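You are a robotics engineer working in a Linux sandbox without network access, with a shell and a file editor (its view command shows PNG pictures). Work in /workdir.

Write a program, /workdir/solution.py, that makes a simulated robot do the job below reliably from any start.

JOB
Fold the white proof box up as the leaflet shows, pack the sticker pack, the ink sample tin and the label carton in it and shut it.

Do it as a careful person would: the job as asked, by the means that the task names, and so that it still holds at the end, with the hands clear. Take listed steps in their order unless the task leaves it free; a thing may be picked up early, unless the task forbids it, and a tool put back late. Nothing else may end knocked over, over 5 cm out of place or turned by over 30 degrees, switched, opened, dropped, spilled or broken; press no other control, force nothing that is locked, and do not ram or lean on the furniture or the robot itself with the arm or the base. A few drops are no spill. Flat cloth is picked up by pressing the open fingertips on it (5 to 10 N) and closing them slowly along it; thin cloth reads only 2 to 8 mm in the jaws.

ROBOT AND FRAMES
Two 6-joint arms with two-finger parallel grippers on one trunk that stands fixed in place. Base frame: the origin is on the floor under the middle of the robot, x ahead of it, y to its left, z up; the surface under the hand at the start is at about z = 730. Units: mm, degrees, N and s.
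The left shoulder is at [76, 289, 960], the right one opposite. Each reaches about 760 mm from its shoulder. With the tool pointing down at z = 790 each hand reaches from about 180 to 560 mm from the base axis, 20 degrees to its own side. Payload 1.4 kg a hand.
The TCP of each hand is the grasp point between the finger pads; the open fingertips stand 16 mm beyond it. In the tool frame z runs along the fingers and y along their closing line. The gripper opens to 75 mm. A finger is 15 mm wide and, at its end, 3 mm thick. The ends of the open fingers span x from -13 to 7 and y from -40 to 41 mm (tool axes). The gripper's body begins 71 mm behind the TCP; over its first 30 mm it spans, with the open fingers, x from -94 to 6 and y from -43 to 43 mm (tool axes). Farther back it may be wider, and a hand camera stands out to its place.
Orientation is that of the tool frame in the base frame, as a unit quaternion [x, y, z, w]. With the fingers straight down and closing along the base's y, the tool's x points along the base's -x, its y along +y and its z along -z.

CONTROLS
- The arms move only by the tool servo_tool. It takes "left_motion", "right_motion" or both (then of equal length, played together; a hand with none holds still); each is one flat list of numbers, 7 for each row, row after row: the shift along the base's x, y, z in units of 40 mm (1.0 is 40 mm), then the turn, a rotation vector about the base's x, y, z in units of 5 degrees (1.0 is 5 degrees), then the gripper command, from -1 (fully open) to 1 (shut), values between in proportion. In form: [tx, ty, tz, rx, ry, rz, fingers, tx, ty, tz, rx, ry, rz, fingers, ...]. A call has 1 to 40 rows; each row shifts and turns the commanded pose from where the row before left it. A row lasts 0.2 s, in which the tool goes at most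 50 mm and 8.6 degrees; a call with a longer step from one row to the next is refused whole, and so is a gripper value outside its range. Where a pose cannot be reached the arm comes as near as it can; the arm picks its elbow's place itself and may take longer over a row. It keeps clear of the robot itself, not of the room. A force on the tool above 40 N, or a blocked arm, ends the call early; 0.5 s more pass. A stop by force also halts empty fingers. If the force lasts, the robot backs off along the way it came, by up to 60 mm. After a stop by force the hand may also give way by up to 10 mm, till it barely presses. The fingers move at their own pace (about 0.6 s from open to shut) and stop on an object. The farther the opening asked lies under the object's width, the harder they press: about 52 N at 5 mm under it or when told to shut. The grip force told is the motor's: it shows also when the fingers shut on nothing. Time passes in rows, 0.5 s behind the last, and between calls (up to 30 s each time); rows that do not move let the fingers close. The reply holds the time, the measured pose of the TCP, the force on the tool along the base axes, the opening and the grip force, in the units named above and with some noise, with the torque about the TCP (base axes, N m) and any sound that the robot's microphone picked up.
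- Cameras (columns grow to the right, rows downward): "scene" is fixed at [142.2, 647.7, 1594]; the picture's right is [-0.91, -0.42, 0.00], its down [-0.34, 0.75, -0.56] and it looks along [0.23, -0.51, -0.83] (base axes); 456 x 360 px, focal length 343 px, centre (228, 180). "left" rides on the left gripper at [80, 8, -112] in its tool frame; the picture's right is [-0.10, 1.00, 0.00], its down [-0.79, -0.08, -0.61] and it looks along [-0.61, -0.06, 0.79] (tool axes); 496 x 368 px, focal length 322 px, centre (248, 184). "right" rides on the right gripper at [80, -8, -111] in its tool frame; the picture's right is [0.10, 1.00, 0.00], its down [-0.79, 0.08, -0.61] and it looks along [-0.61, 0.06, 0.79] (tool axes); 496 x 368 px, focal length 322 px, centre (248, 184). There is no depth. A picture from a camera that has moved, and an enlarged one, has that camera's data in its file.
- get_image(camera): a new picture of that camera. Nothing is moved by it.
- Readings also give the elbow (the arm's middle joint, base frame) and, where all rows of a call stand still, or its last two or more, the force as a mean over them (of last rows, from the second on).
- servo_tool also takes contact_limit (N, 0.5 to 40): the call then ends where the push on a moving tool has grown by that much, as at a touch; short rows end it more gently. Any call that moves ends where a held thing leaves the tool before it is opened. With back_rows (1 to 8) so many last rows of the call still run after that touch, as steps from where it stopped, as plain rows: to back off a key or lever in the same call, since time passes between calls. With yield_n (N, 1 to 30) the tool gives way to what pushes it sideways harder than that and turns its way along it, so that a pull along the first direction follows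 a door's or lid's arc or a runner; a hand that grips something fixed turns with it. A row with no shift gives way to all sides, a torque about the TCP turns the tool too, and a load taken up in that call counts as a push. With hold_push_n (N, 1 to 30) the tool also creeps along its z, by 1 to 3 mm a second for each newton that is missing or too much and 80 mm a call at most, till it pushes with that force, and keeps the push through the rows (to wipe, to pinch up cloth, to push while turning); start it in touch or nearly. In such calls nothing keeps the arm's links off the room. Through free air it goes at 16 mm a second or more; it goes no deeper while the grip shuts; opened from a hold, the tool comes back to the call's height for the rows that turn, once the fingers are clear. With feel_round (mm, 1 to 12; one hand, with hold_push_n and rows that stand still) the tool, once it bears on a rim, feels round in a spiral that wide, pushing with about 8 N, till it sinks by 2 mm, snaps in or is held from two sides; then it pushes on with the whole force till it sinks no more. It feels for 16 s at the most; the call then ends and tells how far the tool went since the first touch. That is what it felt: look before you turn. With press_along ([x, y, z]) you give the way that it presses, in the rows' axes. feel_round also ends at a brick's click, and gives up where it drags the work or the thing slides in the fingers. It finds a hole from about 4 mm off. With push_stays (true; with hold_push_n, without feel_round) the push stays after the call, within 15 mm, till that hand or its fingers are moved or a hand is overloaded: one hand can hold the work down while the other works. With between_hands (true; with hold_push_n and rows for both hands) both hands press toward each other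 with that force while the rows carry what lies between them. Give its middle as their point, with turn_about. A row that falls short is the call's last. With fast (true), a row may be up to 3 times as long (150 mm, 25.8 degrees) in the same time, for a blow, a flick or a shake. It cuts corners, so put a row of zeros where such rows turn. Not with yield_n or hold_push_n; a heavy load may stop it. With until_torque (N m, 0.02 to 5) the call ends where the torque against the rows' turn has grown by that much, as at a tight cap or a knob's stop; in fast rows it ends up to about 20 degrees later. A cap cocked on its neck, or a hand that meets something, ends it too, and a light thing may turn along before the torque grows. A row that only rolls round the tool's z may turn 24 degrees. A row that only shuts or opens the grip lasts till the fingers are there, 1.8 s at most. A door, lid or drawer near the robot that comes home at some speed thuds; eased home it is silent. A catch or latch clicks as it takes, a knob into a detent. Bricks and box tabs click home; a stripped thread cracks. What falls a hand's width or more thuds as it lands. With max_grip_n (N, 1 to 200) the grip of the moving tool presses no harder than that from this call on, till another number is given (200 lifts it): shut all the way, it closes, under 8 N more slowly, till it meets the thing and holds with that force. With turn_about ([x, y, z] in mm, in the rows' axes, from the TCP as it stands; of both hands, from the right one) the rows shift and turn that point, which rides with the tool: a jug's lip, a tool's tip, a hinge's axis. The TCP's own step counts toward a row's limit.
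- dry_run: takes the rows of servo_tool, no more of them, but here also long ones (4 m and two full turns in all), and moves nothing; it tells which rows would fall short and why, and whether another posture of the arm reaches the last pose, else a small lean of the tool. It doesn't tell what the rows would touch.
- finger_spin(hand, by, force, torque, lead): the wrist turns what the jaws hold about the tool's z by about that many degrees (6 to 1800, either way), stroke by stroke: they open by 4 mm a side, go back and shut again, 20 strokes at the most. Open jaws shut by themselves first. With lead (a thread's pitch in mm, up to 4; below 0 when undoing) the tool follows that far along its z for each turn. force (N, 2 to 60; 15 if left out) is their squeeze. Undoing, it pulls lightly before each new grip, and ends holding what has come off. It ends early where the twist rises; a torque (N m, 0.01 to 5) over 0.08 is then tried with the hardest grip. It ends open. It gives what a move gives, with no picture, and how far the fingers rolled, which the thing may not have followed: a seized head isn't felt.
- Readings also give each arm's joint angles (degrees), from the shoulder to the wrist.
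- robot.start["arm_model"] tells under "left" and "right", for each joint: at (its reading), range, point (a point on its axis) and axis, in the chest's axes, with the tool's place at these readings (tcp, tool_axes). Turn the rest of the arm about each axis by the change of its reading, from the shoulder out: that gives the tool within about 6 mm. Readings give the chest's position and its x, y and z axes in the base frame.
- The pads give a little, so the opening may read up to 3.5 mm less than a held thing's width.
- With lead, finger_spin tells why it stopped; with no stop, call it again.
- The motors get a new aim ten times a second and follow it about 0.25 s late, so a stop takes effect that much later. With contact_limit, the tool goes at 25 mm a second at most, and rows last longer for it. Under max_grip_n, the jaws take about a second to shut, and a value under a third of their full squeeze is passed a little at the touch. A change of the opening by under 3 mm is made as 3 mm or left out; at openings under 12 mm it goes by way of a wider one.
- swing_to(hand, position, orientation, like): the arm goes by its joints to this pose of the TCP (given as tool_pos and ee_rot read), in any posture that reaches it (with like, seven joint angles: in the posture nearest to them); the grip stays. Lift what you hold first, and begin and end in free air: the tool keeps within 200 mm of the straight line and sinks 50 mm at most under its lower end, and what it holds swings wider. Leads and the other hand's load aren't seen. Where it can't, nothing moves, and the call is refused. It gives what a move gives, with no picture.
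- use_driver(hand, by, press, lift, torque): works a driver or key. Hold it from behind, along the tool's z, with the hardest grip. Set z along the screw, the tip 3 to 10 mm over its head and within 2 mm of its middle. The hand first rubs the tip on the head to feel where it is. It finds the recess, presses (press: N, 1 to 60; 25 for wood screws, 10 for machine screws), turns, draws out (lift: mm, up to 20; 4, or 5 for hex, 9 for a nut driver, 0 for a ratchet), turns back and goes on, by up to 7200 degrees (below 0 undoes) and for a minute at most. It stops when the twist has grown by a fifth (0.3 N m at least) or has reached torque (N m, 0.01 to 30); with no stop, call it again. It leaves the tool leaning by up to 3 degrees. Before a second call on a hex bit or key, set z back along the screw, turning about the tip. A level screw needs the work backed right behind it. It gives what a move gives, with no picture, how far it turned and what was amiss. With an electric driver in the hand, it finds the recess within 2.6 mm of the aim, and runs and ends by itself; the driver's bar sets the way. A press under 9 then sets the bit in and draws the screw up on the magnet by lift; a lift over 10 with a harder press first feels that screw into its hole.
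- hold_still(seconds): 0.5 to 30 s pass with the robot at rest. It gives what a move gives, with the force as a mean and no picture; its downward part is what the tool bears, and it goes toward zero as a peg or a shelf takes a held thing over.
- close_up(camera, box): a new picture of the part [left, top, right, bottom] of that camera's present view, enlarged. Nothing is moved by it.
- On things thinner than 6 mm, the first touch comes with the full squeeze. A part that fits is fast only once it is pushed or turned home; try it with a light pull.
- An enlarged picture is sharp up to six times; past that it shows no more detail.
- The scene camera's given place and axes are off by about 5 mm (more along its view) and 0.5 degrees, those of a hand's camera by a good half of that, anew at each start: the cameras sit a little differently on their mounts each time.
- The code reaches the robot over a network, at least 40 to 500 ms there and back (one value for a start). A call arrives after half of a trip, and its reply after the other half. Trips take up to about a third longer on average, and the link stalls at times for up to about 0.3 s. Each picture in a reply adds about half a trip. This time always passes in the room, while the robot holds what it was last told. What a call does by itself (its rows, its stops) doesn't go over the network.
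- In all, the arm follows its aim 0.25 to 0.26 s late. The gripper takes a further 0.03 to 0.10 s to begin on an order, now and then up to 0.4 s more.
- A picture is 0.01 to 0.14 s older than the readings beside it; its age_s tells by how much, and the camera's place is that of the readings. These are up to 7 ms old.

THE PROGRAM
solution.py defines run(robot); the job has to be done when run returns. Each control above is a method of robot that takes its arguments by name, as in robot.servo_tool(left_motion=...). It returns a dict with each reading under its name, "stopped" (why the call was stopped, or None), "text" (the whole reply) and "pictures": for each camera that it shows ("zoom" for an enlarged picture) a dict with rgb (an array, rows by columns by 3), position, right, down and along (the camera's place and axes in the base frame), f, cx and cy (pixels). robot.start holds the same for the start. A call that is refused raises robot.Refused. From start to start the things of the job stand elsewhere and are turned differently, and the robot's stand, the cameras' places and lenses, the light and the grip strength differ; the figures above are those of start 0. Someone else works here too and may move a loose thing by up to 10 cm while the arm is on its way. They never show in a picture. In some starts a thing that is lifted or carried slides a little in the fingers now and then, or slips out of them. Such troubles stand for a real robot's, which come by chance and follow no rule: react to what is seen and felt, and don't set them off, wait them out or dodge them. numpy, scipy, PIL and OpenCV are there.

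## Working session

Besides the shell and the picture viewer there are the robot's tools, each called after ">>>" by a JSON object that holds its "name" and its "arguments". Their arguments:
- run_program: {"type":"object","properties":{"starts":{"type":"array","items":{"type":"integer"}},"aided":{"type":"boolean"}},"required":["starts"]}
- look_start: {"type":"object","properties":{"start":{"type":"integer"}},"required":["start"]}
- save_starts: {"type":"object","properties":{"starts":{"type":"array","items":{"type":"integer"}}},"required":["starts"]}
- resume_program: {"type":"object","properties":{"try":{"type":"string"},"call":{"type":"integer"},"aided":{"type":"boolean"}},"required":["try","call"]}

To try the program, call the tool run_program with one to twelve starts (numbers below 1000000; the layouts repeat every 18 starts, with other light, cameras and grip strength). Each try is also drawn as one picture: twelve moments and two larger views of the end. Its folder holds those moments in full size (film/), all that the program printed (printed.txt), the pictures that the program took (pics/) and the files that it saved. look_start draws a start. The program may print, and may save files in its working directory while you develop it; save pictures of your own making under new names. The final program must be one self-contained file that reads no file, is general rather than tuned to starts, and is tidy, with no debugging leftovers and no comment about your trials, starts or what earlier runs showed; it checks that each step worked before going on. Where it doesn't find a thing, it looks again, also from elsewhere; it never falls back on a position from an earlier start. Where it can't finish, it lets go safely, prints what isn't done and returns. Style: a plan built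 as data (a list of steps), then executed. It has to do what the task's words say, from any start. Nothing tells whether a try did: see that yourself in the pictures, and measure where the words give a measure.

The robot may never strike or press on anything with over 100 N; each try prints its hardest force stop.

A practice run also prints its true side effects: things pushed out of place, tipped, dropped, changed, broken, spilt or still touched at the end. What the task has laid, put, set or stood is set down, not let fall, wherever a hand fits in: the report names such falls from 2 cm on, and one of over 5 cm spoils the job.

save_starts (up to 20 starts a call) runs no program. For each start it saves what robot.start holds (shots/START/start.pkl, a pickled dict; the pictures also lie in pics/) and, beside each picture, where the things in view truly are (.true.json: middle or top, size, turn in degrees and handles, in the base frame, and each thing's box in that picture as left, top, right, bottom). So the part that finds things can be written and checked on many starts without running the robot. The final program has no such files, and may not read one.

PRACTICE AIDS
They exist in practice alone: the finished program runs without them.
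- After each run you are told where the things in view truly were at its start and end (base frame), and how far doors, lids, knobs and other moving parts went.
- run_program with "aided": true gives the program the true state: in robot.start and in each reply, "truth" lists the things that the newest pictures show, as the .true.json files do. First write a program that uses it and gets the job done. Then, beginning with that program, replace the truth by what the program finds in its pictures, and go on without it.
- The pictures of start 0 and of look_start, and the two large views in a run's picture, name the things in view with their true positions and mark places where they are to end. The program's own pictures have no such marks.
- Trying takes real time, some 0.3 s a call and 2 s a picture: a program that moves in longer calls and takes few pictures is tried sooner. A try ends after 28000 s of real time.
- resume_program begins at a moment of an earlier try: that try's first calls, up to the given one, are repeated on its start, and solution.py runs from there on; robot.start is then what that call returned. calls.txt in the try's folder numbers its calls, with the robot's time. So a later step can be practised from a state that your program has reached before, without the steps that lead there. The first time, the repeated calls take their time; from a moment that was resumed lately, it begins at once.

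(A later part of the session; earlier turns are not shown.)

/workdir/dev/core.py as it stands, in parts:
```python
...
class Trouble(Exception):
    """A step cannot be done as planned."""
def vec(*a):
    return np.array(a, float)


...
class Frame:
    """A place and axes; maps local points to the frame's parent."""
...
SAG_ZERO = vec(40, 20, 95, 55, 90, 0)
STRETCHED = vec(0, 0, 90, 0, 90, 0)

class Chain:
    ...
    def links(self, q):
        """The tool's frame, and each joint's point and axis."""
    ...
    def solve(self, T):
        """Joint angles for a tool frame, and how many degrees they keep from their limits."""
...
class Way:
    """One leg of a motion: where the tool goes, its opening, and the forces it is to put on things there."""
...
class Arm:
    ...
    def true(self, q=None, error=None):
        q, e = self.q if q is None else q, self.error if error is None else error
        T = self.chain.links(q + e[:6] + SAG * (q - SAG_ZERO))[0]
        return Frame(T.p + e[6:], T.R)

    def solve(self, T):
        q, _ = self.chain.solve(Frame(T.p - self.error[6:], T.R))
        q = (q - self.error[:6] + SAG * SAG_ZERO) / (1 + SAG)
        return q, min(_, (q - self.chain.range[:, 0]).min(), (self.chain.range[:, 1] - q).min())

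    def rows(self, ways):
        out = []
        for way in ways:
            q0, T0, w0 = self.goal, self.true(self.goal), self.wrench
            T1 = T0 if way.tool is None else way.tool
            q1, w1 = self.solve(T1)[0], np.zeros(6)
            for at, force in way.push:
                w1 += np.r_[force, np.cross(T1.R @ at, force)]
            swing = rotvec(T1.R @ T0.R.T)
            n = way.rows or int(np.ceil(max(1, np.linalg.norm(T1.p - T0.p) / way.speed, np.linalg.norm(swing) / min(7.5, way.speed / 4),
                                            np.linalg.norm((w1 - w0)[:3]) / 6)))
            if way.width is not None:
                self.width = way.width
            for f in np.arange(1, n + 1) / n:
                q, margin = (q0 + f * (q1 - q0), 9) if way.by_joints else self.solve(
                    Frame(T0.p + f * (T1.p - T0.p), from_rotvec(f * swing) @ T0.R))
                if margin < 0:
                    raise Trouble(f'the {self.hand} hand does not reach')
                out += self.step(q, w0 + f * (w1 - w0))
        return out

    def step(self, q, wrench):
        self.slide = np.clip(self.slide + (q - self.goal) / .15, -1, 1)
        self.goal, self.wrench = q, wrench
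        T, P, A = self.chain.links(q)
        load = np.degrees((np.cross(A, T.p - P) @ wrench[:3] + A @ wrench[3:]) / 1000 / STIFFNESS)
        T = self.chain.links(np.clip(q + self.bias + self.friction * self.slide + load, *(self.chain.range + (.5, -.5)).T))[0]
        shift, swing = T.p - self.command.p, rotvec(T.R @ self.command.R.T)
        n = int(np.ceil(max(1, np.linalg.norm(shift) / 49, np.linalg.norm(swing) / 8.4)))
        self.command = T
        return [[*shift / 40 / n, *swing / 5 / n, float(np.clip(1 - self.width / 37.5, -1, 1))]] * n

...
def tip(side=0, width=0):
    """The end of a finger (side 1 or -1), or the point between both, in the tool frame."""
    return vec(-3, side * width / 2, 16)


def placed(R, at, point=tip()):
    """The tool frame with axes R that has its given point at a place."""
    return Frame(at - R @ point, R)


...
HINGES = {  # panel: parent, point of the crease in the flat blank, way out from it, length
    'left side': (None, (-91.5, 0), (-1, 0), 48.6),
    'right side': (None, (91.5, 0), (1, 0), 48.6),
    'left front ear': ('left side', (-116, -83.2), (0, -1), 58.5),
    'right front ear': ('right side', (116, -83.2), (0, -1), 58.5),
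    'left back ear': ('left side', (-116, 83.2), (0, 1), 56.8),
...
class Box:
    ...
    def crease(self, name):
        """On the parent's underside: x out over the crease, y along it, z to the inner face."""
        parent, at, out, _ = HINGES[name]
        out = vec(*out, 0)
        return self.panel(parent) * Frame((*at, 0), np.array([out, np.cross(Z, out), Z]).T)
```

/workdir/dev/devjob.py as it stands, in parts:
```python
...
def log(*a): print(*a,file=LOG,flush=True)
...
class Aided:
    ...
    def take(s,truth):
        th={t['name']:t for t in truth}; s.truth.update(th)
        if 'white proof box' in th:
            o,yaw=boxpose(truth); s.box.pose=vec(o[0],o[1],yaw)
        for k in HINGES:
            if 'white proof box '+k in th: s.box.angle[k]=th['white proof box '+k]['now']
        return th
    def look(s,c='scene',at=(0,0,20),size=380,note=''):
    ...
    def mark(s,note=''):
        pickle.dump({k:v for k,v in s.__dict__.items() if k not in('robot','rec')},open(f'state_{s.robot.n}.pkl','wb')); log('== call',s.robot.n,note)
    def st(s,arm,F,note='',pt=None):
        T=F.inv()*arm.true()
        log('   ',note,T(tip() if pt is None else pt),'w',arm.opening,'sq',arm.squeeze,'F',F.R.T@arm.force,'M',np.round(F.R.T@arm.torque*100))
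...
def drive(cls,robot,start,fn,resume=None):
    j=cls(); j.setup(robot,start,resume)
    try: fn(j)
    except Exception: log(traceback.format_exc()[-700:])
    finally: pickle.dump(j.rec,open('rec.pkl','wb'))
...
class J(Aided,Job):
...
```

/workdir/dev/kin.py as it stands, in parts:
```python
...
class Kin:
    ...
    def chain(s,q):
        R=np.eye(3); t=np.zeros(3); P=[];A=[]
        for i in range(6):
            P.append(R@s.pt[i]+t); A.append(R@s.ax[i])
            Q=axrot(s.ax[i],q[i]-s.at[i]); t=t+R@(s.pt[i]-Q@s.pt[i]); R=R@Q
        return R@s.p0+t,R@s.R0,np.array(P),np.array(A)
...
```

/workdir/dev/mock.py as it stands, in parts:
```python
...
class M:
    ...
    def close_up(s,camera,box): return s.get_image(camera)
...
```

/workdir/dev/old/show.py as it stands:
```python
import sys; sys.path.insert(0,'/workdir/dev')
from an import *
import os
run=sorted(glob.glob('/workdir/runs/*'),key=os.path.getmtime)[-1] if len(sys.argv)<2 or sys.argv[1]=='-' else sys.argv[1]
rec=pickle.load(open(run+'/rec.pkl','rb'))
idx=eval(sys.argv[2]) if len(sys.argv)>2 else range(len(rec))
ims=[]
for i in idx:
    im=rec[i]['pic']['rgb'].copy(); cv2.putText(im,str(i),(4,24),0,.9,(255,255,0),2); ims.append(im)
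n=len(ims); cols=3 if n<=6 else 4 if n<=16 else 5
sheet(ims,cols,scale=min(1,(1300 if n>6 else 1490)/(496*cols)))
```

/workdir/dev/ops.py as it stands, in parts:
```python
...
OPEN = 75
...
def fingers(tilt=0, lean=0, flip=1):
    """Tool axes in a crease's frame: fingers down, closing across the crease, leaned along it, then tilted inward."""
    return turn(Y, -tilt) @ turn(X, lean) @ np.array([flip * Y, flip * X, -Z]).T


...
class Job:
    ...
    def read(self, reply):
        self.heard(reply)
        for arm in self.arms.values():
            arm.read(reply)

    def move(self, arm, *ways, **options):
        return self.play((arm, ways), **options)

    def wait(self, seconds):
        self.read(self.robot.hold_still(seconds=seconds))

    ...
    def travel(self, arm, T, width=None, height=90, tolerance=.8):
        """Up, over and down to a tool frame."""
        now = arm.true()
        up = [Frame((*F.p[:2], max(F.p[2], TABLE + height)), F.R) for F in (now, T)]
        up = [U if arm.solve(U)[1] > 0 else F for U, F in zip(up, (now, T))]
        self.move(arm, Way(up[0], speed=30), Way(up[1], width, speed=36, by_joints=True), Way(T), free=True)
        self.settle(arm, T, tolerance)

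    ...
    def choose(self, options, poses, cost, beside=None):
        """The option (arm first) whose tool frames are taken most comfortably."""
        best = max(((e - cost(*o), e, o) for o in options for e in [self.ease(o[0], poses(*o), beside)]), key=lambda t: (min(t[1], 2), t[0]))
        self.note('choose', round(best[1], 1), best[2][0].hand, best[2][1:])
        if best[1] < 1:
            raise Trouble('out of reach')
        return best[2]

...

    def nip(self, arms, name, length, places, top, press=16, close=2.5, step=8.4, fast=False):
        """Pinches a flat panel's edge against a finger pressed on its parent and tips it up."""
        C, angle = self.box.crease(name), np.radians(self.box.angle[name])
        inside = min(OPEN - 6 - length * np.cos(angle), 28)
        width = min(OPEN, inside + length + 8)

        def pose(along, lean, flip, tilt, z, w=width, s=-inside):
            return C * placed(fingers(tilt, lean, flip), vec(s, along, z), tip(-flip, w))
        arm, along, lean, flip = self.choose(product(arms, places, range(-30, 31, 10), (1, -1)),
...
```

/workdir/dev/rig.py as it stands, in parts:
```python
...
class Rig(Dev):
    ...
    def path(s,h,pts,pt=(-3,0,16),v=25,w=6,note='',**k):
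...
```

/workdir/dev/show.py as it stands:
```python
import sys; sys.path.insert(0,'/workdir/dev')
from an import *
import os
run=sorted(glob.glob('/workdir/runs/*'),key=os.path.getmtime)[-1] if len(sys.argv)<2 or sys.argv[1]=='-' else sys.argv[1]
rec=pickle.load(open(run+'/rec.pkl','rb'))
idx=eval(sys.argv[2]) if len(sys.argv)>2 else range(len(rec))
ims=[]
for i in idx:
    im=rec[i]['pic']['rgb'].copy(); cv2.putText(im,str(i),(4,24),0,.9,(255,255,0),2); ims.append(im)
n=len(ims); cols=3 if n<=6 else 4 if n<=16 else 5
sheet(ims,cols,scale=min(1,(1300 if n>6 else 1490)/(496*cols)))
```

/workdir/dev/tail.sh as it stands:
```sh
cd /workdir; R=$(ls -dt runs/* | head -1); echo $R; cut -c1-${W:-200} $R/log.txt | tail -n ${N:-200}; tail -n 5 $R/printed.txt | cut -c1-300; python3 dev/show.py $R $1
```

```bash
cd /workdir; sh dev/tail.sh
```

```text
runs/030_start13
lid flap 20 15 20 0 probe
    shut [-14.2   2.   -3.5] w 60.5 sq 11.8 F [-1.2 -0.9 26.6] M [ 7. 41.  6.]
    w-1 [-14.8   1.8  -3.5] w 60.5 sq 11.0 F [-0.8 -0.4 26.3] M [ 9. 46.  4.]
    w-2 [-14.8   1.8  -3.5] w 60.5 sq 11.2 F [-0.3 -0.  26.8] M [ 9. 49.  3.]
    w-4 [-14.8   2.7  -3.8] w 60.2 sq 20.7 F [ 0.4 -1.5 25.4] M [16. 54.  4.]
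    w-6 [-14.8   3.   -4.2] w 57.3 sq 15.7 F [ 1.2 -2.2 25.5] M [16. 73.  2.]
    w-9 [-14.3   2.7  -4.3] w 54.1 sq 15.4 F [ 2.1 -2.3 25.8] M [17. 70.  3.]
    w-12 [-12.2   1.6  -3.4] w 51.5 sq 16.4 F [ 0.4 -0.2 26.2] M [14. 65.  1.]
  pic0 top [391.4  74.7  -9.1] tilt 0 FL=1
  pic1 rest [389.2  67.4  -8.2] tilt 0 FL=1
lid flap 0 18 22 42 
    shut [ 4.1  2.9 -4. ] w 40.3 sq 15.8 F [ 1.   0.7 27.5] M [ 8. 45.  3.]
    top [ 1.6  0.9 -1.2] w 38.7 sq 15.4 F [ 0.4  0.1 22.2] M [20. 39.  7.]
  pic2 top [389.4  69.7  -8.1] tilt 0 FL=43
  pic3 rest [389.1  68.4  -8.1] tilt 0 FL=17
right lid wing 20 25 25 42 
    shut [-24.4  -1.5 -10.3] w 58.6 sq 23.7 F [ 2.1  0.3 29.9] M [ 5. 80.  7.]
  !! 34 stopped in row 6 (left hand): the arm was blocked (hand on something outside); the commanded pose is now the measured one stopped in row 6 (left hand): the arm was blocked (hand on something o
    top [-20.2   0.1   2.4] w 10.6 sq 0.0 F [-0.2 -0.1  0. ] M [ 3. -8.  2.]
  pic4 top [383.1  67.7  -7.5] tilt 0 FL=17 RW=7
  pic5 rest [381.7  67.5  -6.9] tilt 0 FL=17 RW=7
right lid wing 20 20 25 0 creep
    shut [-19.6  -0.9  -8. ] w 57.0 sq 17.2 F [ 0.3  0.4 28.8] M [ 7. 54.  3.]
  pic6  [385.   67.8  -7.4] tilt 0 FL=17 RW=7
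    creep [-18.9  -0.9  -7.7] w 56.6 sq 16.5 F [-0.  -0.7 30.3] M [ 4. 66.  2.]
  pic7  [385.   67.8  -7.4] tilt 0 FL=17 RW=7
    creep [-18.   -1.3  -7. ] w 56.3 sq 19.8 F [ 3.2 -0.3 30.3] M [ 4. 82. 10.]
  pic8 top [385.   67.8  -7.4] tilt 0 FL=17 RW=7
  pic9 rest [382.3  67.1  -6.5] tilt 0 FL=17 RW=9
right side 0 18 22 42 
  !! 55 stopped in row 7 (left hand): the arm was blocked (hand on something outside); the commanded pose is now the measured one stopped in row 7 (left hand): the arm was blocked (hand on something o
    shut [  4.4   9.1 -13.2] w 35.5 sq 14.6 F [ 3.6 -3.1 29.2] M [ 15.  60. -10.]
    top [  0.3   9.1 -14.4] w 9.9 sq 0.2 F [-10.6   4.1  34.2] M [ -8.  15. -13.]
  pic10 top [382.   67.3  -6.9] tilt 0 FL=17? RW=9
  pic11 rest [386.4  65.2  -6.8] tilt 0 FL=17? RW=9
right side 18 15 20 42 pos
    shut [-21.3   4.4 -11.3] w 65.9 sq 14.1 F [-0.2  1.  28.3] M [ 4. 45. -4.]
  !! 67 stopped in row 7 (left hand): the arm was blocked (hand on something outside); the commanded pose is now the measured one stopped in row 7 (left hand): the arm was blocked (hand on something o
    top [-11.9   3.3   1.6] w 45.8 sq 0.0 F [-0.8  0.3  1.2] M [-4. -3.  0.]
  pic12 top [385.9  66.2  -6.6] tilt 0 FL=17? RW=9
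  pic13 rest [384.7  66.1  -6.7] tilt 0 FL=17? RW=9
left side 18 15 20 42 pos
^^^^^^^^
  File "/workdir/dev/ops.py", line 72, in travel
    self.move(arm, Way(up[0], speed=30), Way(up[1], width, speed=36, by_joints=True), Way(T), free=True)
    ~~~~~~~~~^^^^^^^^^^^^^^^^^^^^^^^^^^^^^^^^^^^^^^^^^^^^^^^^^^^^^^^^^^^^^^^^^^^^^^^^^^^^^^^^^^^^^^^^^^^
  File "/workdir/dev/ops.py", line 56, in move
    return self.play((arm, ways), **options)
           ~~~~~~~~~^^^^^^^^^^^^^^^^^^^^^^^^
  File "/workdir/dev/ops.py", line 35, in play
    rows = {arm.hand: arm.rows(ways) for arm, ways in parts}
                      ~~~~~~~~^^^^^^
  File "/workdir/dev/core.py", line 174, in rows
    raise Trouble(f'the {self.hand} hand does not reach')
core.Trouble: the left hand does not reach
```

```bash
cd /workdir/dev && python3 - <<'E'
s=open('ops.py').read()
a=s.index("    def nip(")
s=s[:a]+'''    def fold(self, arms, name, places, press=16, top=50, seconds=15):
        """Ratchets a panel up: one finger presses on its crease, the other pinches its edge, and the hand tips over.
        Once the panel stands steep enough the jaws close on its faces and bend it far enough to stay up."""
        C, angle, length = self.box.crease(name), self.box.angle[name], HINGES[name][3]
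        width = min(OPEN, length * np.cos(np.radians(angle)) + 20)

        def pose(along, lean, flip, tilt, z, w, s=0):
            return C * placed(fingers(tilt, lean, flip), vec(s, along, z + 5 * abs(np.sin(np.radians(lean)))), tip(-flip, w))
        arm, *o = self.choose(product(arms, places, range(-30, 31, 10), (1, -1)),
                              lambda a, *o: [pose(*o, -3, 30, width, -9), pose(*o, top, 3, length), pose(*o, top, 3, 3), pose(*o, 0, 60, 30)],
                              lambda a, c, l, f: .25 * abs(l) + .02 * abs(c))
        flip = o[2]

        def way(tilt, w, s=0, edge=0., ask=None, **k):
            """The inner finger presses at the crease; the outer one presses down too, or lifts."""
            return Way(pose(*o, tilt, 2, w, s), w if ask is None else ask, [(tip(-flip, w), -(press + max(edge, 0)) * Z), (tip(flip, w), edge * Z)], **k)
        level = -np.degrees(3 / width)
        self.travel(arm, pose(*o, level, 18 + length * np.sin(np.radians(angle)), width, -9), width, tolerance=2)
        self.move(arm, Way(pose(*o, level, 3, width, -9), speed=10), way(level, width, -9, -5))
        self.st(arm, C, 'seat', tip(-flip, width))
        for stroke in range(6):
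            span = length * np.cos(np.radians(angle + 3))
            level = -np.degrees(3 / span) if angle < 8 else 0
            if angle < 25:
                self.move(arm, *[way(level, w, (span - w) / 2, -5 * (angle < 8), w - 3, rows=1) for w in np.linspace(width, span - angle / 15, 5)[1:]], max_grip_n=24)
            else:
                self.move(arm, *[way(level, w, 0, 0, w - 3, rows=1) for w in np.arange(width, 0, -5)[1:]], way(level, 3, 0, 0, 0, rows=2), max_grip_n=26)
            w = arm.opening
            self.st(arm, C, f'shut {angle:.0f} off {np.linalg.norm(arm.command.p - arm.told.p):.0f}', tip(-flip, w))
            self.move(arm, *[way(t, w, 0, 1 + .05 * t, arm.width, rows=1) for t in np.linspace(level, top, 10)[1:]])
            self.wait(seconds if w < 10 else 3)
            self.st(arm, C, f'top off {np.linalg.norm(arm.command.p - arm.told.p):.0f}', tip(-flip, arm.opening))
            self.look(arm.hand, note='top')
            if arm.opening < 10 and arm.squeeze > 5:
                break
            if arm.squeeze > 3:
                angle = max(angle, .58 * (np.degrees(np.arccos(min(1, (arm.opening + 1) / length))) * (stroke > 0) + top - 10))
            width = length + 10
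            level = -np.degrees(3 / width)
            self.move(arm, way(top, width, rows=2), way(level, width, 0, -3 * (angle < 8), speed=30))
            self.look(arm.hand, note=f'rest {angle:.0f}')
        self.move(arm, way(-4, 3, ask=0, speed=30), Way(pose(*o, -4, 5, 3)), Way(pose(*o, -4, 8, 3), 26, rows=3), Way(pose(*o, -2, 66, 3, 4)))
        self.look(arm.hand, note='done')
'''
s=s.replace("""        up = [U if arm.solve(U)[1] > 0 else F for U, F in zip(up, (now, T))]
        self.move(arm, Way(up[0], speed=30), Way(up[1], width, speed=36, by_joints=True), Way(T), free=True)""","""        up = [U if arm.solve(U)[1] > 0 else F for U, F in zip(up, (now, T))]
        self.move(arm, Way(up[0], speed=30, by_joints=up[0] is now), Way(up[1], width, speed=36, by_joints=True), Way(T), free=True)""")
open('ops.py','w').write(s)
s=open('core.py').read()
s=s.replace("""                if margin < 0:
                    raise""","""                if margin < -2:
                    raise""")
open('core.py','w').write(s)
E
cd ..; cat > solution.py <<'E'
import sys
sys.path.insert(0,'/workdir/dev')
from devjob import *
def run(robot): drive(J,robot,13,go,('029_start13',4))
def go(j):
    L,R=j.arms['left'],j.arms['right']
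    j.fold([L],'left side',(-40,0,40)); j.mark('LS')
    j.fold([L],'right side',(-40,0,40)); j.mark('RS')
E
python3 dev/mock.py 13
```

```text
   choose 12 left (0, 30, 1)
== call 44 LS
   choose 11.8 left (0, 0, -1)
== call 84 RS
```

>>> {"name": "resume_program", "arguments": {"try": "029_start13", "call": 4, "aided": true}}

```text
start 13: the program ran to its end; ended at 165 s after 83 calls; force stops 0; side effects: none; picture: runs/031_start13/film.png
truly, at the start (base frame, mm): white proof box middle [362.0, 59.0, 731.0], turned -11.0 degrees; sticker pack middle [306.0, -268.0, 749.0], turned -82.0 degrees; white proof box inside top [362.0, 61.0, 733.0], turned -11.0 degrees; ink sample tin middle [394.0, -265.0, 753.0], turned -85.0 degrees; label carton middle [483.0, -249.0, 752.0], turned -89.0 degrees; white proof box left side middle [247.0, 81.0, 731.0], turned to 0.0 degrees (shut 90.0, open 0.0); proofs board middle [398.0, -260.0, 737.0], turned -85.0 degrees; white proof box left front ear middle [226.0, -29.0, 731.0], turned to -0.0 degrees (shut 90.0, open 0.0); white proof box front wall middle [340.0, -51.0, 731.0], turned to -0.0 degrees (shut 90.0, open 0.0); white proof box inner wall middle [330.0, -106.0, 731.0], turned to -0.0 degrees (shut 90.0, open 0.0); white proof box wall top middle [335.0, -79.0, 731.0], turned to -0.0 degrees (shut 90.0, open 0.0); white proof box left back ear middle [269.0, 190.0, 731.0], turned to 0.0 degrees (shut 90.0, open 0.0); white proof box back wall middle [383.0, 169.0, 731.0], turned to -0.0 degrees (shut 90.0, open 0.0); white proof box right side middle [476.0, 37.0, 731.0], turned to 0.0 degrees (shut 90.0, open 0.0); white proof box right front ear middle [455.0, -74.0, 731.0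], turned to -0.0 degrees (shut 90.0, open 0.0); white proof box right back ear middle [497.0, 146.0, 731.0], turned to 0.0 degrees (shut 90.0, open 0.0)
truly, at the end (base frame, mm): white proof box middle [392.0, 78.0, 732.0], turned -8.0 degrees; sticker pack middle [306.0, -268.0, 749.0], turned -82.0 degrees; white proof box inside top [392.0, 80.0, 733.0], turned -8.0 degrees; ink sample tin middle [394.0, -265.0, 753.0], turned -85.0 degrees; label carton middle [483.0, -249.0, 752.0], turned -89.0 degrees; white proof box right side middle [502.0, 62.0, 748.0], turned to 39.5 degrees (shut 90.0, open 0.0); white proof box right back ear middle [517.0, 173.0, 747.0], turned to 0.0 degrees (shut 90.0, open 0.0); white proof box back wall middle [407.0, 189.0, 732.0], turned to -0.0 degrees (shut 90.0, open 0.0); white proof box right front ear middle [486.0, -49.0, 747.0], turned to 0.0 degrees (shut 90.0, open 0.0); white proof box right lid wing middle [528.0, 282.0, 732.0], turned to 0.0 degrees (shut 90.0, open 0.0); white proof box front wall middle [376.0, -33.0, 732.0], turned to 0.0 degrees (shut 90.0, open 0.0); box leaflet middle [733.0, 126.0, 863.0], turned -105.0 degrees; white proof box lid middle [422.0, 294.0, 731.0], turned to 0.0 degrees (shut 90.0, open 0.0); white proof box wall top middle [372.0, -61.0, 732.0], turned to -0.0 degrees (shut 90.0, open 0.0); white proof box left side middle [282.0, 93.0, 748.0], turned to 40.0 degrees (shut 90.0, open 0.0); white proof box left back ear middle [297.0, 204.0, 747.0], turned to -1.4 degrees (shut 90.0, open 0.0)
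truly, parts that move: white proof box left side turns from 90 (shut) to 0 (open) degrees: 0 at the start, 0 to 74.3 on the way, 40 at the end; white proof box left front ear turns from 90 (shut) to 0 (open) degrees: -0 at the start, -0 to -0 on the way, 0 at the end; white proof box front wall turns from 90 (shut) to 0 (open) degrees: -0 at the start, -0 to 0.1 on the way, 0 at the end; white proof box inner wall turns from 90 (shut) to 0 (open) degrees: -0 at the start, -0 to -0 on the way, -0 at the end; white proof box wall top turns from 90 (shut) to 0 (open) degrees: -0 at the start, -0 to -0 on the way, -0 at the end; white proof box left back ear turns from 90 (shut) to 0 (open) degrees: 0 at the start, -1.7 to 0 on the way, -1.4 at the end; white proof box back wall turns from 90 (shut) to 0 (open) degrees: -0 at the start, -0 to 0.1 on the way, -0 at the end; white proof box right side turns from 90 (shut) to 0 (open) degrees: 0 at the start, 0 to 39.5 on the way, 39.5 at the end
```

```bash
cd /workdir; sh dev/tail.sh
```

```text
runs/031_start13
   choose 12 left (0, 30, 1)
    seat [-0.8 -4.5 -2.5] w 69.1 sq 0.1 F [ 1.8 -0.4 23.8] M [-6. 50. 21.]
    shut 0 off 72 [ 8.7 -5.3 -2.2] w 51.5 sq 14.3 F [ 0.8  0.9 20.9] M [20. 48.  8.]
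    top off 52 [ 5.6 -3.9  1.6] w 43.8 sq 0.1 F [ 1.   2.4 15.9] M [-93.  39. -24.]
  pic0 top [386.   73.3  -9.3] tilt 0 LS=20
  pic1 rest 0 [386.   73.3  -9.3] tilt 0 LS=14
    shut 0 off 68 [12.7 -5.5 -1.6] w 47.4 sq 0.0 F [ 2.1 -0.4 21.4] M [ 7. 50.  6.]
    top off 55 [ 6.2 -3.9  1.8] w 44.5 sq 0.0 F [ 1.9  3.8 17.4] M [-109.   39.   -8.]
  pic2 top [384.7  74.4  -9. ] tilt 0 LS=20
  pic3 rest 0 [384.7  74.4  -9. ] tilt 0 LS=17
    shut 0 off 69 [14.  -4.2 -1.6] w 45.8 sq 2.7 F [ 4.1 -2.1 23.1] M [-10.  63.   5.]
    top off 56 [ 7.5 -4.2  2.2] w 44.8 sq 0.0 F [ 3.8  2.2 17.2] M [-104.   57.  -14.]
  pic4 top [383.   74.6  -9.3] tilt 0 LS=68
  pic5 rest 0 [383.   74.8  -9.3] tilt 0 LS=35
    shut 0 off 68 [13.9 -4.9 -1.7] w 45.1 sq 0.0 F [ 1.  -0.6 21.1] M [ 3. 47.  2.]
    top off 56 [ 8.5 -5.7  2. ] w 44.5 sq 0.0 F [ 2.8  4.1 18.7] M [-101.   55.  -28.]
  pic6 top [381.2  75.5  -9.4] tilt 0 LS=73
  pic7 rest 0 [381.2  75.5  -9.4] tilt 0 LS=38 LBE=-1
    shut 0 off 67 [15.9 -5.6 -2.2] w 44.8 sq 0.1 F [ 4.2 -2.  25.1] M [-14.  61.   9.]
    top off 56 [10.  -5.9  2. ] w 44.2 sq 0.1 F [ 2.4  2.3 18.1] M [-104.   46.  -16.]
  pic8 top [379.3  76.1  -9.7] tilt 0 LS=74 LBE=-1
  pic9 rest 0 [379.3  76.   -9.7] tilt 0 LS=39 LBE=-2
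    shut 0 off 67 [16.3 -5.9 -1.8] w 44.5 sq 0.1 F [ 3.5 -1.2 23.8] M [-10.  51.   1.]
    top off 56 [10.1 -6.9  2.2] w 44.2 sq 0.0 F [ 3.7  2.5 17.2] M [-96.  49. -18.]
  pic10 top [380.   77.3  -9.3] tilt 0 LS=74 LBE=-2
  pic11 rest 0 [380.   77.3  -9.3] tilt 0 LS=40 LBE=-2
  pic12 done [414.9  72.   -7.2] tilt 0 LS=40 LBE=-2
== call 44 LS
   choose 11.3 left (40, -10, -1)
    seat [-8.7 43.7 -5.3] w 68.8 sq 0.2 F [ 1.9 -0.1 21.4] M [ 7. 70. -8.]
    shut 0 off 94 [ 2.1 45.  -5. ] w 47.7 sq 11.5 F [ 4.4 -1.  19. ] M [10. 56.  7.]
  !! 51 stopped in row 10 (left hand): the arm was blocked; the commanded pose is now the measured one stopped in row 10 (left hand): the arm was blocked; the commanded pose is now the measured one
    top off 4 [-0.2 42.2 -1.7] w 45.4 sq 0.1 F [0.4 0.  0.9] M [-2. -2.  0.]
  pic13 top [418.7  71.8  -6.9] tilt 0 LS=40 RS=22 LBE=-1
  pic14 rest 0 [419.3  72.   -7. ] tilt 0 LS=40 RS=22 LBE=-1?
    shut 0 off 86 [ 2.3 44.8 -6.3] w 45.4 sq 1.0 F [-1.9 -0.3 20.5] M [13. 13.  1.]
  !! 57 stopped in row 9 (left hand): the arm was blocked (hand on something outside); the commanded pose is now the measured one stopped in row 9 (left hand): the arm was blocked (hand on something o
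    top off 3 [ 0.4 41.5 -2.1] w 45.1 sq 0.0 F [-1.6  0.2  1.2] M [-6. -6. -2.]
  pic15 top [421.3  71.2  -7. ] tilt 0 LS=40 RS=34 LBE=-1
  pic16 rest 0 [421.7  71.7  -7. ] tilt 0 LS=40 RS=34 LBE=-1?
    shut 0 off 87 [ 4.4 44.9 -6.3] w 47.0 sq 4.6 F [ 1.3 -0.2 20.2] M [16. 21.  1.]
  !! 63 stopped in row 9 (left hand): the arm was blocked (hand on something outside); the commanded pose is now the measured one stopped in row 9 (left hand): the arm was blocked (hand on something o
    top off 3 [ 2.9 41.1 -1.7] w 45.8 sq 0.1 F [-1.2  1.2  1.4] M [-5. -6. -1.]
  pic17 top [424.3  71.2  -7. ] tilt 0 LS=40 RS=35 LBE=-1
  pic18 rest 0 [424.5  71.3  -6.9] tilt 0 LS=40 RS=35 LBE=-1?
    shut 0 off 87 [ 5.3 43.4 -5.8] w 45.8 sq 2.1 F [ 2.4 -0.8 21.2] M [10. 33.  0.]
  !! 69 stopped in row 9 (left hand): the arm was blocked (hand on something outside); the commanded pose is now the measured one stopped in row 9 (left hand): the arm was blocked (hand on something o
    top off 5 [ 3.5 41.  -1.5] w 45.4 sq 0.0 F [-1.8  1.1  1.9] M [-4. -2. -2.]
  pic19 top [424.5  71.2  -6.9] tilt 0 LS=40 RS=37 LBE=-1
  pic20 rest 0 [424.1  72.   -6.9] tilt 0 LS=40 RS=37 LBE=-1?
    shut 0 off 87 [ 5.9 44.7 -6.9] w 45.1 sq 2.0 F [ 2.2 -1.1 22. ] M [19. 37. -3.]
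  !! 75 stopped in row 9 (left hand): the arm was blocked (hand on something outside); the commanded pose is now the measured one stopped in row 9 (left hand): the arm was blocked (hand on something o
    top off 2 [ 4.4 41.5 -2.1] w 44.8 sq 0.0 F [-1.   1.   1.1] M [-0. -5. -3.]
  pic21 top [426.4  71.2  -6.8] tilt 0 LS=40 RS=38 LBE=-1
  pic22 rest 0 [426.5  71.3  -6.9] tilt 0 LS=40 RS=38 LBE=-1?
    shut 0 off 88 [ 5.3 43.7 -6.4] w 45.8 sq 2.0 F [ 3.2 -0.7 20.2] M [11. 35. -1.]
  !! 81 stopped in row 9 (left hand): the arm was blocked (hand on something outside); the commanded pose is now the measured one stopped in row 9 (left hand): the arm was blocked (hand on something o
    top off 2 [ 3.5 40.4 -1.7] w 45.4 sq 0.0 F [-1.6  0.1  0.4] M [-2. -3. -2.]
  pic23 top [425.7  71.2  -6.9] tilt 0 LS=40 RS=40 LBE=-1
  pic24 rest 0 [425.8  71.8  -6.9] tilt 0 LS=40 RS=40 LBE=-1?
  pic25 done [391.6  78.   -8. ] tilt 0 LS=40 RS=40 LBE=-1
== call 87 RS
```

```bash
cd /workdir/dev && python3 - <<'E'
s=open('ops.py').read()
a=s.index("    def fold(")
s=s[:a]+'''    def fold(self, arms, name, places, press=15, top=49, seconds=15, leans=range(-20, 21, 10)):
        """Ratchets a panel up: one finger presses on its crease, the other pinches its edge, and the hand tips over.
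        Once the panel stands steep enough the jaws close on its faces and bend it far enough to stay up."""
        C, angle, length = self.box.crease(name), self.box.angle[name], HINGES[name][3]
        width = min(OPEN, length * np.cos(np.radians(angle)) + 18)

        def pose(along, lean, flip, tilt, z, w, s=0):
            return C * placed(fingers(tilt, lean, flip), vec(s, along, z + 5 * abs(np.sin(np.radians(lean)))), tip(-flip, w))
        arm, *o = self.choose(product(arms, places, leans, (1, -1)),
                              lambda a, *o: [pose(*o, -3, 30, width, -9), pose(*o, top, 3, length), pose(*o, top, 3, 3), pose(*o, 0, 60, 30)],
                              lambda a, c, l, f: .25 * abs(l) + .02 * abs(c))
        flip = o[2]

        def way(tilt, w, ask=None, s=0, edge=0., down=press, **k):
            """The inner finger presses at the crease; the outer one presses down too, or lifts."""
            return Way(pose(*o, tilt, 2, w, s), w if ask is None else ask, [(tip(-flip, w), -(down + max(edge, 0)) * Z), (tip(flip, w), edge * Z)], **k)
        level = -np.degrees(3 / width)
        self.travel(arm, pose(*o, level, 18 + length * np.sin(np.radians(angle)), width, -8), width, tolerance=2)
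        self.move(arm, Way(pose(*o, level, 3, width, -8), speed=10), way(level, width, s=-8, edge=-5))
        self.st(arm, C, 'seat', tip(-flip, width))
        span = length * np.cos(np.radians(angle + 3)) - 2
        self.move(arm, *[way(-np.degrees(3 / w), w, w - 3, (span - w) / 2, -5, rows=1) for w in np.linspace(width, span, 5)[1:]], max_grip_n=24)
        self.st(arm, C, 'slid', tip(-flip, arm.opening))
        for stroke in range(6):
            w, steep = arm.opening, angle > 24
            level = -np.degrees(3 / length) if angle < 8 else 0
            if steep:
                self.move(arm, *[way(level, v, v - 3, rows=1) for v in np.arange(w, 0, -5)[1:]], way(level, 3, 0, rows=2), max_grip_n=24)
            else:
                self.move(arm, way(level, span, span - 10, edge=-4 * (angle < 8), rows=4), max_grip_n=9)
            w = arm.opening
            self.st(arm, C, f'shut {angle:.0f} off {np.linalg.norm(arm.command.p - arm.told.p):.0f}', tip(-flip, w))
            tilt = top if angle > 8 else 34
            self.move(arm, *[way(t, w, arm.width, 0, 1 + .05 * t, press * (1 - t / 120), rows=1) for t in np.linspace(level, tilt, 1 + int(tilt / 6))[1:]])
            self.wait(seconds if w < 10 else 5)
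            self.st(arm, C, f'top off {np.linalg.norm(arm.command.p - arm.told.p):.0f}', tip(-flip, arm.opening))
            self.look(arm.hand, note='top')
            if w < 10:
                break
            angle = max(angle, .58 * (angle + tilt - 6))
            span = length * np.cos(np.radians(angle + 3)) - 2
            self.move(arm, way(tilt, length + 8, down=press * .6, rows=2), way(0, length + 8, speed=30))
            self.look(arm.hand, note=f'rest {angle:.0f}')
        self.move(arm, way(-4, 3, 0, down=6, speed=30), Way(pose(*o, -4, 5, 3)), Way(pose(*o, -4, 8, 3), 26, rows=3), Way(pose(*o, -2, 66, 3, 4)))
        self.look(arm.hand, note='done')
'''
open('ops.py','w').write(s)
s=open('core.py').read()
s=s.replace("""        T = self.chain.links(np.clip(""","""        load *= min(1, MOST_LEAD / (1e-9 + np.linalg.norm(np.radians(load) @ np.cross(A, T.p - P))))
        T = self.chain.links(np.clip(""")
s=s.replace("STRETCHED = vec","MOST_LEAD = 82                                   # mm by which the aim may lie beyond the tool without a stop\nSTRETCHED = vec")
open('core.py','w').write(s)
E
cd ..; cat > solution.py <<'E'
import sys
sys.path.insert(0,'/workdir/dev')
from devjob import *
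def run(robot): drive(J,robot,13,go,('029_start13',4))
def go(j):
    L,R=j.arms['left'],j.arms['right']
    j.fold([L],'left side',(-40,0,40)); j.mark('LS')
    j.fold([L],'right side',(-40,0,40)); j.mark('RS')
E
python3 dev/mock.py 13
```

```text
   choose 9.5 left (0, 20, 1)
== call 45 LS
   choose 11.8 left (0, 0, -1)
== call 86 RS
```

>>> {"name": "resume_program", "arguments": {"try": "029_start13", "call": 4, "aided": true}}

```text
start 13: the program ran to its end; ended at 124 s after 43 calls; force stops 0; side effects: none; picture: runs/032_start13/film.png
truly, at the start (base frame, mm): white proof box middle [362.0, 59.0, 731.0], turned -11.0 degrees; sticker pack middle [306.0, -268.0, 749.0], turned -82.0 degrees; white proof box inside top [362.0, 61.0, 733.0], turned -11.0 degrees; ink sample tin middle [394.0, -265.0, 753.0], turned -85.0 degrees; label carton middle [483.0, -249.0, 752.0], turned -89.0 degrees; white proof box left side middle [247.0, 81.0, 731.0], turned to 0.0 degrees (shut 90.0, open 0.0); proofs board middle [398.0, -260.0, 737.0], turned -85.0 degrees; white proof box left front ear middle [226.0, -29.0, 731.0], turned to -0.0 degrees (shut 90.0, open 0.0); white proof box front wall middle [340.0, -51.0, 731.0], turned to -0.0 degrees (shut 90.0, open 0.0); white proof box inner wall middle [330.0, -106.0, 731.0], turned to -0.0 degrees (shut 90.0, open 0.0); white proof box wall top middle [335.0, -79.0, 731.0], turned to -0.0 degrees (shut 90.0, open 0.0); white proof box left back ear middle [269.0, 190.0, 731.0], turned to 0.0 degrees (shut 90.0, open 0.0); white proof box back wall middle [383.0, 169.0, 731.0], turned to -0.0 degrees (shut 90.0, open 0.0); white proof box right side middle [476.0, 37.0, 731.0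], turned to 0.0 degrees (shut 90.0, open 0.0); white proof box right front ear middle [455.0, -74.0, 731.0], turned to -0.0 degrees (shut 90.0, open 0.0); white proof box right back ear middle [497.0, 146.0, 731.0], turned to 0.0 degrees (shut 90.0, open 0.0)
truly, at the end (base frame, mm): white proof box middle [388.0, 71.0, 732.0], turned -9.0 degrees; sticker pack middle [306.0, -268.0, 749.0], turned -82.0 degrees; white proof box inside top [388.0, 72.0, 733.0], turned -9.0 degrees; ink sample tin middle [394.0, -265.0, 753.0], turned -85.0 degrees; label carton middle [483.0, -249.0, 752.0], turned -89.0 degrees; white proof box right side middle [483.0, 56.0, 756.0], turned to 80.1 degrees (shut 90.0, open 0.0); white proof box right front ear middle [466.0, -55.0, 756.0], turned to -1.0 degrees (shut 90.0, open 0.0); white proof box right back ear middle [501.0, 166.0, 756.0], turned to -1.0 degrees (shut 90.0, open 0.0); white proof box front wall middle [370.0, -40.0, 732.0], turned to 0.1 degrees (shut 90.0, open 0.0); white proof box back wall middle [406.0, 181.0, 732.0], turned to -0.0 degrees (shut 90.0, open 0.0); white proof box wall top middle [366.0, -68.0, 732.0], turned to -0.0 degrees (shut 90.0, open 0.0); white proof box inner wall middle [362.0, -95.0, 732.0], turned to -0.0 degrees (shut 90.0, open 0.0); white proof box left side middle [273.0, 89.0, 732.0], turned to 0.7 degrees (shut 90.0, open 0.0); white proof box right lid wing middle [528.0, 273.0, 732.0], turned to 0.0 degrees (shut 90.0, open 0.0); white proof box lid middle [422.0, 286.0, 731.0], turned to 0.0 degrees (shut 90.0, open 0.0); box leaflet middle [733.0, 126.0, 863.0], turned -105.0 degrees
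truly, parts that move: white proof box left side turns from 90 (shut) to 0 (open) degrees: 0 at the start, 0 to 0.7 on the way, 0.7 at the end; white proof box left front ear turns from 90 (shut) to 0 (open) degrees: -0 at the start, -0 to 0.8 on the way, 0.8 at the end; white proof box front wall turns from 90 (shut) to 0 (open) degrees: -0 at the start, -0 to 0.2 on the way, 0.1 at the end; white proof box inner wall turns from 90 (shut) to 0 (open) degrees: -0 at the start, -0 to -0 on the way, -0 at the end; white proof box wall top turns from 90 (shut) to 0 (open) degrees: -0 at the start, -0 to -0 on the way, -0 at the end; white proof box left back ear turns from 90 (shut) to 0 (open) degrees: 0 at the start, 0 to 0.8 on the way, 0.8 at the end; white proof box back wall turns from 90 (shut) to 0 (open) degrees: -0 at the start, -0 to -0 on the way, -0 at the end; white proof box right side turns from 90 (shut) to 0 (open) degrees: 0 at the start, 0 to 134.7 on the way, 80.1 at the end
```

```bash
cd /workdir; sh dev/tail.sh
```

```text
runs/032_start13
   choose 9.5 left (0, 20, 1)
    seat [ 2.2 -6.3 -2.8] w 66.9 sq 0.1 F [-0.9 -0.9 23.7] M [-16. -32. -20.]
    slid [12.3 -6.7 -1.9] w 44.5 sq 7.5 F [ 0.5  2.7 17.4] M [-3. 18.  7.]
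    shut 0 off 63 [14.  -5.3 -1.5] w 41.9 sq 8.8 F [ 0.2 -0.3 15.3] M [ 8. 28. -3.]
    top off 30 [10.6 -5.4  2.4] w 36.2 sq 0.1 F [ 2.3 -0.3 10.1] M [-5.  9.  5.]
  pic0 top [388.1  72.9  -9.3] tilt 0 
  pic1 rest 16 [388.1  72.9  -9.3] tilt 0 
    shut 16 off 49 [15.5 -5.6 -0.8] w 37.1 sq 0.0 F [ 0.2 -1.2 16.5] M [ 1. 27. -3.]
    top off 33 [10.9 -5.2  3.3] w 33.6 sq 0.0 F [ 3.5 -0.2  8.8] M [-4. -2. -5.]
  pic2 top [387.2  73.3  -9.3] tilt 0 
  pic3 rest 34 [387.2  73.3  -9.3] tilt 0 
    shut 34 off 43 [17.2 -5.6 -0.2] w 0.0 sq 6.9 F [ 0.3 -0.4 17. ] M [-15.  -7.  -2.]
    top off 39 [13.8 -6.   1.8] w 0.0 sq 6.9 F [3.6 0.3 7.4] M [ -5. -10.  -2.]
  pic4 top [385.4  74.   -9.4] tilt 0 
  pic5 done [386.   73.6  -9.2] tilt 0 
== call 25 LS
   choose 11.9 left (0, 0, -1)
    seat [-10.5   3.5  -4.3] w 65.9 sq 0.2 F [ 3.7 -2.3 19.5] M [ 6. 70. -1.]
    slid [-2.6  2.9 -4.5] w 48.0 sq 7.3 F [-3.1  1.3 18.2] M [-7.  6.  0.]
    shut 0 off 73 [-0.3  3.1 -3.9] w 46.1 sq 11.5 F [ 0.3 -0.8 16.8] M [ 3. 40. -1.]
    top off 71 [-3.9  1.4 -1.8] w 45.4 sq 8.0 F [ 3.3 -0.3  8.4] M [-2. 28. -3.]
  pic6 top [385.1  73.9  -9.2] tilt 0 RS=37
  pic7 rest 16 [385.1  74.3  -9.2] tilt 0 RS=16
    shut 16 off 55 [-2.   2.5 -2.9] w 46.4 sq 10.0 F [ 4.6 -0.3 12.9] M [  8.  41. -14.]
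    top off 77 [-2.7  1.4 -1.8] w 43.2 sq 9.0 F [ 1.2 -0.4  9.1] M [ 1. 21. -6.]
  pic8 top [386.3  74.   -9.1] tilt 0 RS=66
  pic9 rest 34 [386.4  74.   -9.1] tilt 0 RS=36
    shut 34 off 60 [-2.8  2.1 -2.6] w 2.6 sq 29.6 F [ 1.4  0.1 12.7] M [-2. 16. -5.]
    top off 75 [-10.    1.2  -5. ] w 3.2 sq 24.5 F [-1.7  1.1 14.9] M [  5. 102. -10.]
  pic10 top [383.8  73.5  -8.8] tilt 0 LS=1 RS=135 LFE=1 RFE=-1 LBE=1 RBE=-1
  pic11 done [388.1  70.7  -9. ] tilt 0 LS=1 RS=80 LFE=1? RFE=-1 LBE=1? RBE=-1
== call 47 RS
```

```bash
cd /workdir; cat >> dev/devjob.py <<'E'
def tips(j,arm,note=''):
    r=j.robot.close_up(camera=arm.hand,box=[130,90,370,230]); j.take(r['truth']); j.rec.append(dict(cam='zoom',pic=list(r['pictures'].values())[0])); log('  zoom',len(j.rec)-1,note)
J.tips=tips
E
cat > solution.py <<'E'
import sys
sys.path.insert(0,'/workdir/dev')
from devjob import *
def run(robot): drive(J,robot,13,go,('029_start13',4))
def go(j):
    L,R=j.arms['left'],j.arms['right']
    st=j.st; n=[0]
    def st2(arm,F,note='',pt=None):
        st(arm,F,note,pt); j.tips(arm,note); n[0]+=1
        if n[0]%4==0: raise Trouble('stop')
    j.st=st2
    for lean in (20,0):
        try: j.fold([L],'left side',(-40,0,40),leans=[lean])
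        except Trouble: j.move(L,Way(Frame(L.true().p+40*Z,L.true().R),60)); j.look('left')
E
python3 dev/mock.py 13
```

```text
   choose 9.5 left (0, 20, 1)
  zoom 0 seat
  zoom 1 slid
  zoom 2 shut 0 off 76
  zoom 3 top off 33
   choose 0.2 left (-40, 0, 1)
```

>>> {"name": "resume_program", "arguments": {"try": "029_start13", "call": 4, "aided": true}}

```text
start 13: the program ran to its end; ended at 32 s after 14 calls; force stops 0; side effects: none; picture: runs/033_start13/film.png
truly, at the start (base frame, mm): white proof box middle [362.0, 59.0, 731.0], turned -11.0 degrees; sticker pack middle [306.0, -268.0, 749.0], turned -82.0 degrees; white proof box inside top [362.0, 61.0, 733.0], turned -11.0 degrees; ink sample tin middle [394.0, -265.0, 753.0], turned -85.0 degrees; label carton middle [483.0, -249.0, 752.0], turned -89.0 degrees; white proof box left side middle [247.0, 81.0, 731.0], turned to 0.0 degrees (shut 90.0, open 0.0); proofs board middle [398.0, -260.0, 737.0], turned -85.0 degrees; white proof box left front ear middle [226.0, -29.0, 731.0], turned to -0.0 degrees (shut 90.0, open 0.0); white proof box front wall middle [340.0, -51.0, 731.0], turned to -0.0 degrees (shut 90.0, open 0.0); white proof box inner wall middle [330.0, -106.0, 731.0], turned to -0.0 degrees (shut 90.0, open 0.0); white proof box wall top middle [335.0, -79.0, 731.0], turned to -0.0 degrees (shut 90.0, open 0.0); white proof box left back ear middle [269.0, 190.0, 731.0], turned to 0.0 degrees (shut 90.0, open 0.0); white proof box back wall middle [383.0, 169.0, 731.0], turned to -0.0 degrees (shut 90.0, open 0.0); white proof box right side middle [476.0, 37.0, 731.0], turned to 0.0 degrees (shut 90.0, open 0.0); white proof box right front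 ear middle [455.0, -74.0, 731.0], turned to -0.0 degrees (shut 90.0, open 0.0); white proof box right back ear middle [497.0, 146.0, 731.0], turned to 0.0 degrees (shut 90.0, open 0.0)
truly, at the end (base frame, mm): white proof box middle [389.0, 74.0, 732.0], turned -9.0 degrees; sticker pack middle [306.0, -268.0, 749.0], turned -82.0 degrees; white proof box inside top [389.0, 76.0, 733.0], turned -9.0 degrees; ink sample tin middle [394.0, -265.0, 753.0], turned -85.0 degrees; label carton middle [483.0, -249.0, 752.0], turned -89.0 degrees; white proof box left side middle [274.0, 93.0, 732.0], turned to 0.0 degrees (shut 90.0, open 0.0); white proof box left back ear middle [292.0, 203.0, 732.0], turned to 0.0 degrees (shut 90.0, open 0.0); white proof box left front ear middle [255.0, -18.0, 732.0], turned to 0.1 degrees (shut 90.0, open 0.0); white proof box back wall middle [407.0, 184.0, 731.0], turned to -0.0 degrees (shut 90.0, open 0.0); white proof box front wall middle [370.0, -36.0, 732.0], turned to 0.0 degrees (shut 90.0, open 0.0); white proof box wall top middle [366.0, -64.0, 732.0], turned to -0.0 degrees (shut 90.0, open 0.0); white proof box inner wall middle [361.0, -92.0, 732.0], turned to -0.0 degrees (shut 90.0, open 0.0); white proof box left lid wing middle [320.0, 310.0, 732.0], turned to 0.0 degrees (shut 90.0, open 0.0); white proof box right side middle [504.0, 55.0, 732.0], turned to 0.0 degrees (shut 90.0, open 0.0); white proof box lid middle [424.0, 289.0, 731.0], turned to 0.0 degrees (shut 90.0, open 0.0); white proof box right back ear middle [522.0, 165.0, 732.0], turned to 0.0 degrees (shut 90.0, open 0.0)
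truly, parts that move: white proof box left side turns from 90 (shut) to 0 (open) degrees: 0 at the start, 0 to 0 on the way, 0 at the end; white proof box left front ear turns from 90 (shut) to 0 (open) degrees: -0 at the start, -0 to 0.1 on the way, 0.1 at the end; white proof box front wall turns from 90 (shut) to 0 (open) degrees: -0 at the start, -0 to -0 on the way, 0 at the end; white proof box inner wall turns from 90 (shut) to 0 (open) degrees: -0 at the start, -0 to -0 on the way, -0 at the end; white proof box wall top turns from 90 (shut) to 0 (open) degrees: -0 at the start, -0 to -0 on the way, -0 at the end; white proof box left back ear turns from 90 (shut) to 0 (open) degrees: 0 at the start, 0 to 0 on the way, 0 at the end; white proof box back wall turns from 90 (shut) to 0 (open) degrees: -0 at the start, -0 to -0 on the way, -0 at the end; white proof box right side turns from 90 (shut) to 0 (open) degrees: 0 at the start, 0 to 0 on the way, 0 at the end
```

```bash
cd /workdir; sh dev/tail.sh
```

```text
runs/033_start13
   choose 9.5 left (0, 20, 1)
    seat [ 2.4 -6.4 -3.4] w 66.6 sq 0.1 F [ 0.4 -0.1 24. ] M [-16.  -9.   2.]
  zoom 0 seat
    slid [13.5 -5.9 -2. ] w 44.5 sq 6.4 F [-2.3  0.4 15.8] M [8. 6. 0.]
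  zoom 1 slid
    shut 0 off 63 [14.9 -5.8 -1.9] w 41.0 sq 8.0 F [-0.6  1.9 14.9] M [ 6. 34.  3.]
  zoom 2 shut 0 off 63
    top off 31 [10.8 -5.1  2.4] w 35.8 sq 0.1 F [2.7 1.  9.6] M [-2.  6. -3.]
  zoom 3 top off 31
  pic4  [388.7  74.1  -9.4] tilt 0 
   choose 0.8 left (-40, 0, 1)
  pic5  [388.7  74.1  -9.4] tilt 0 
```

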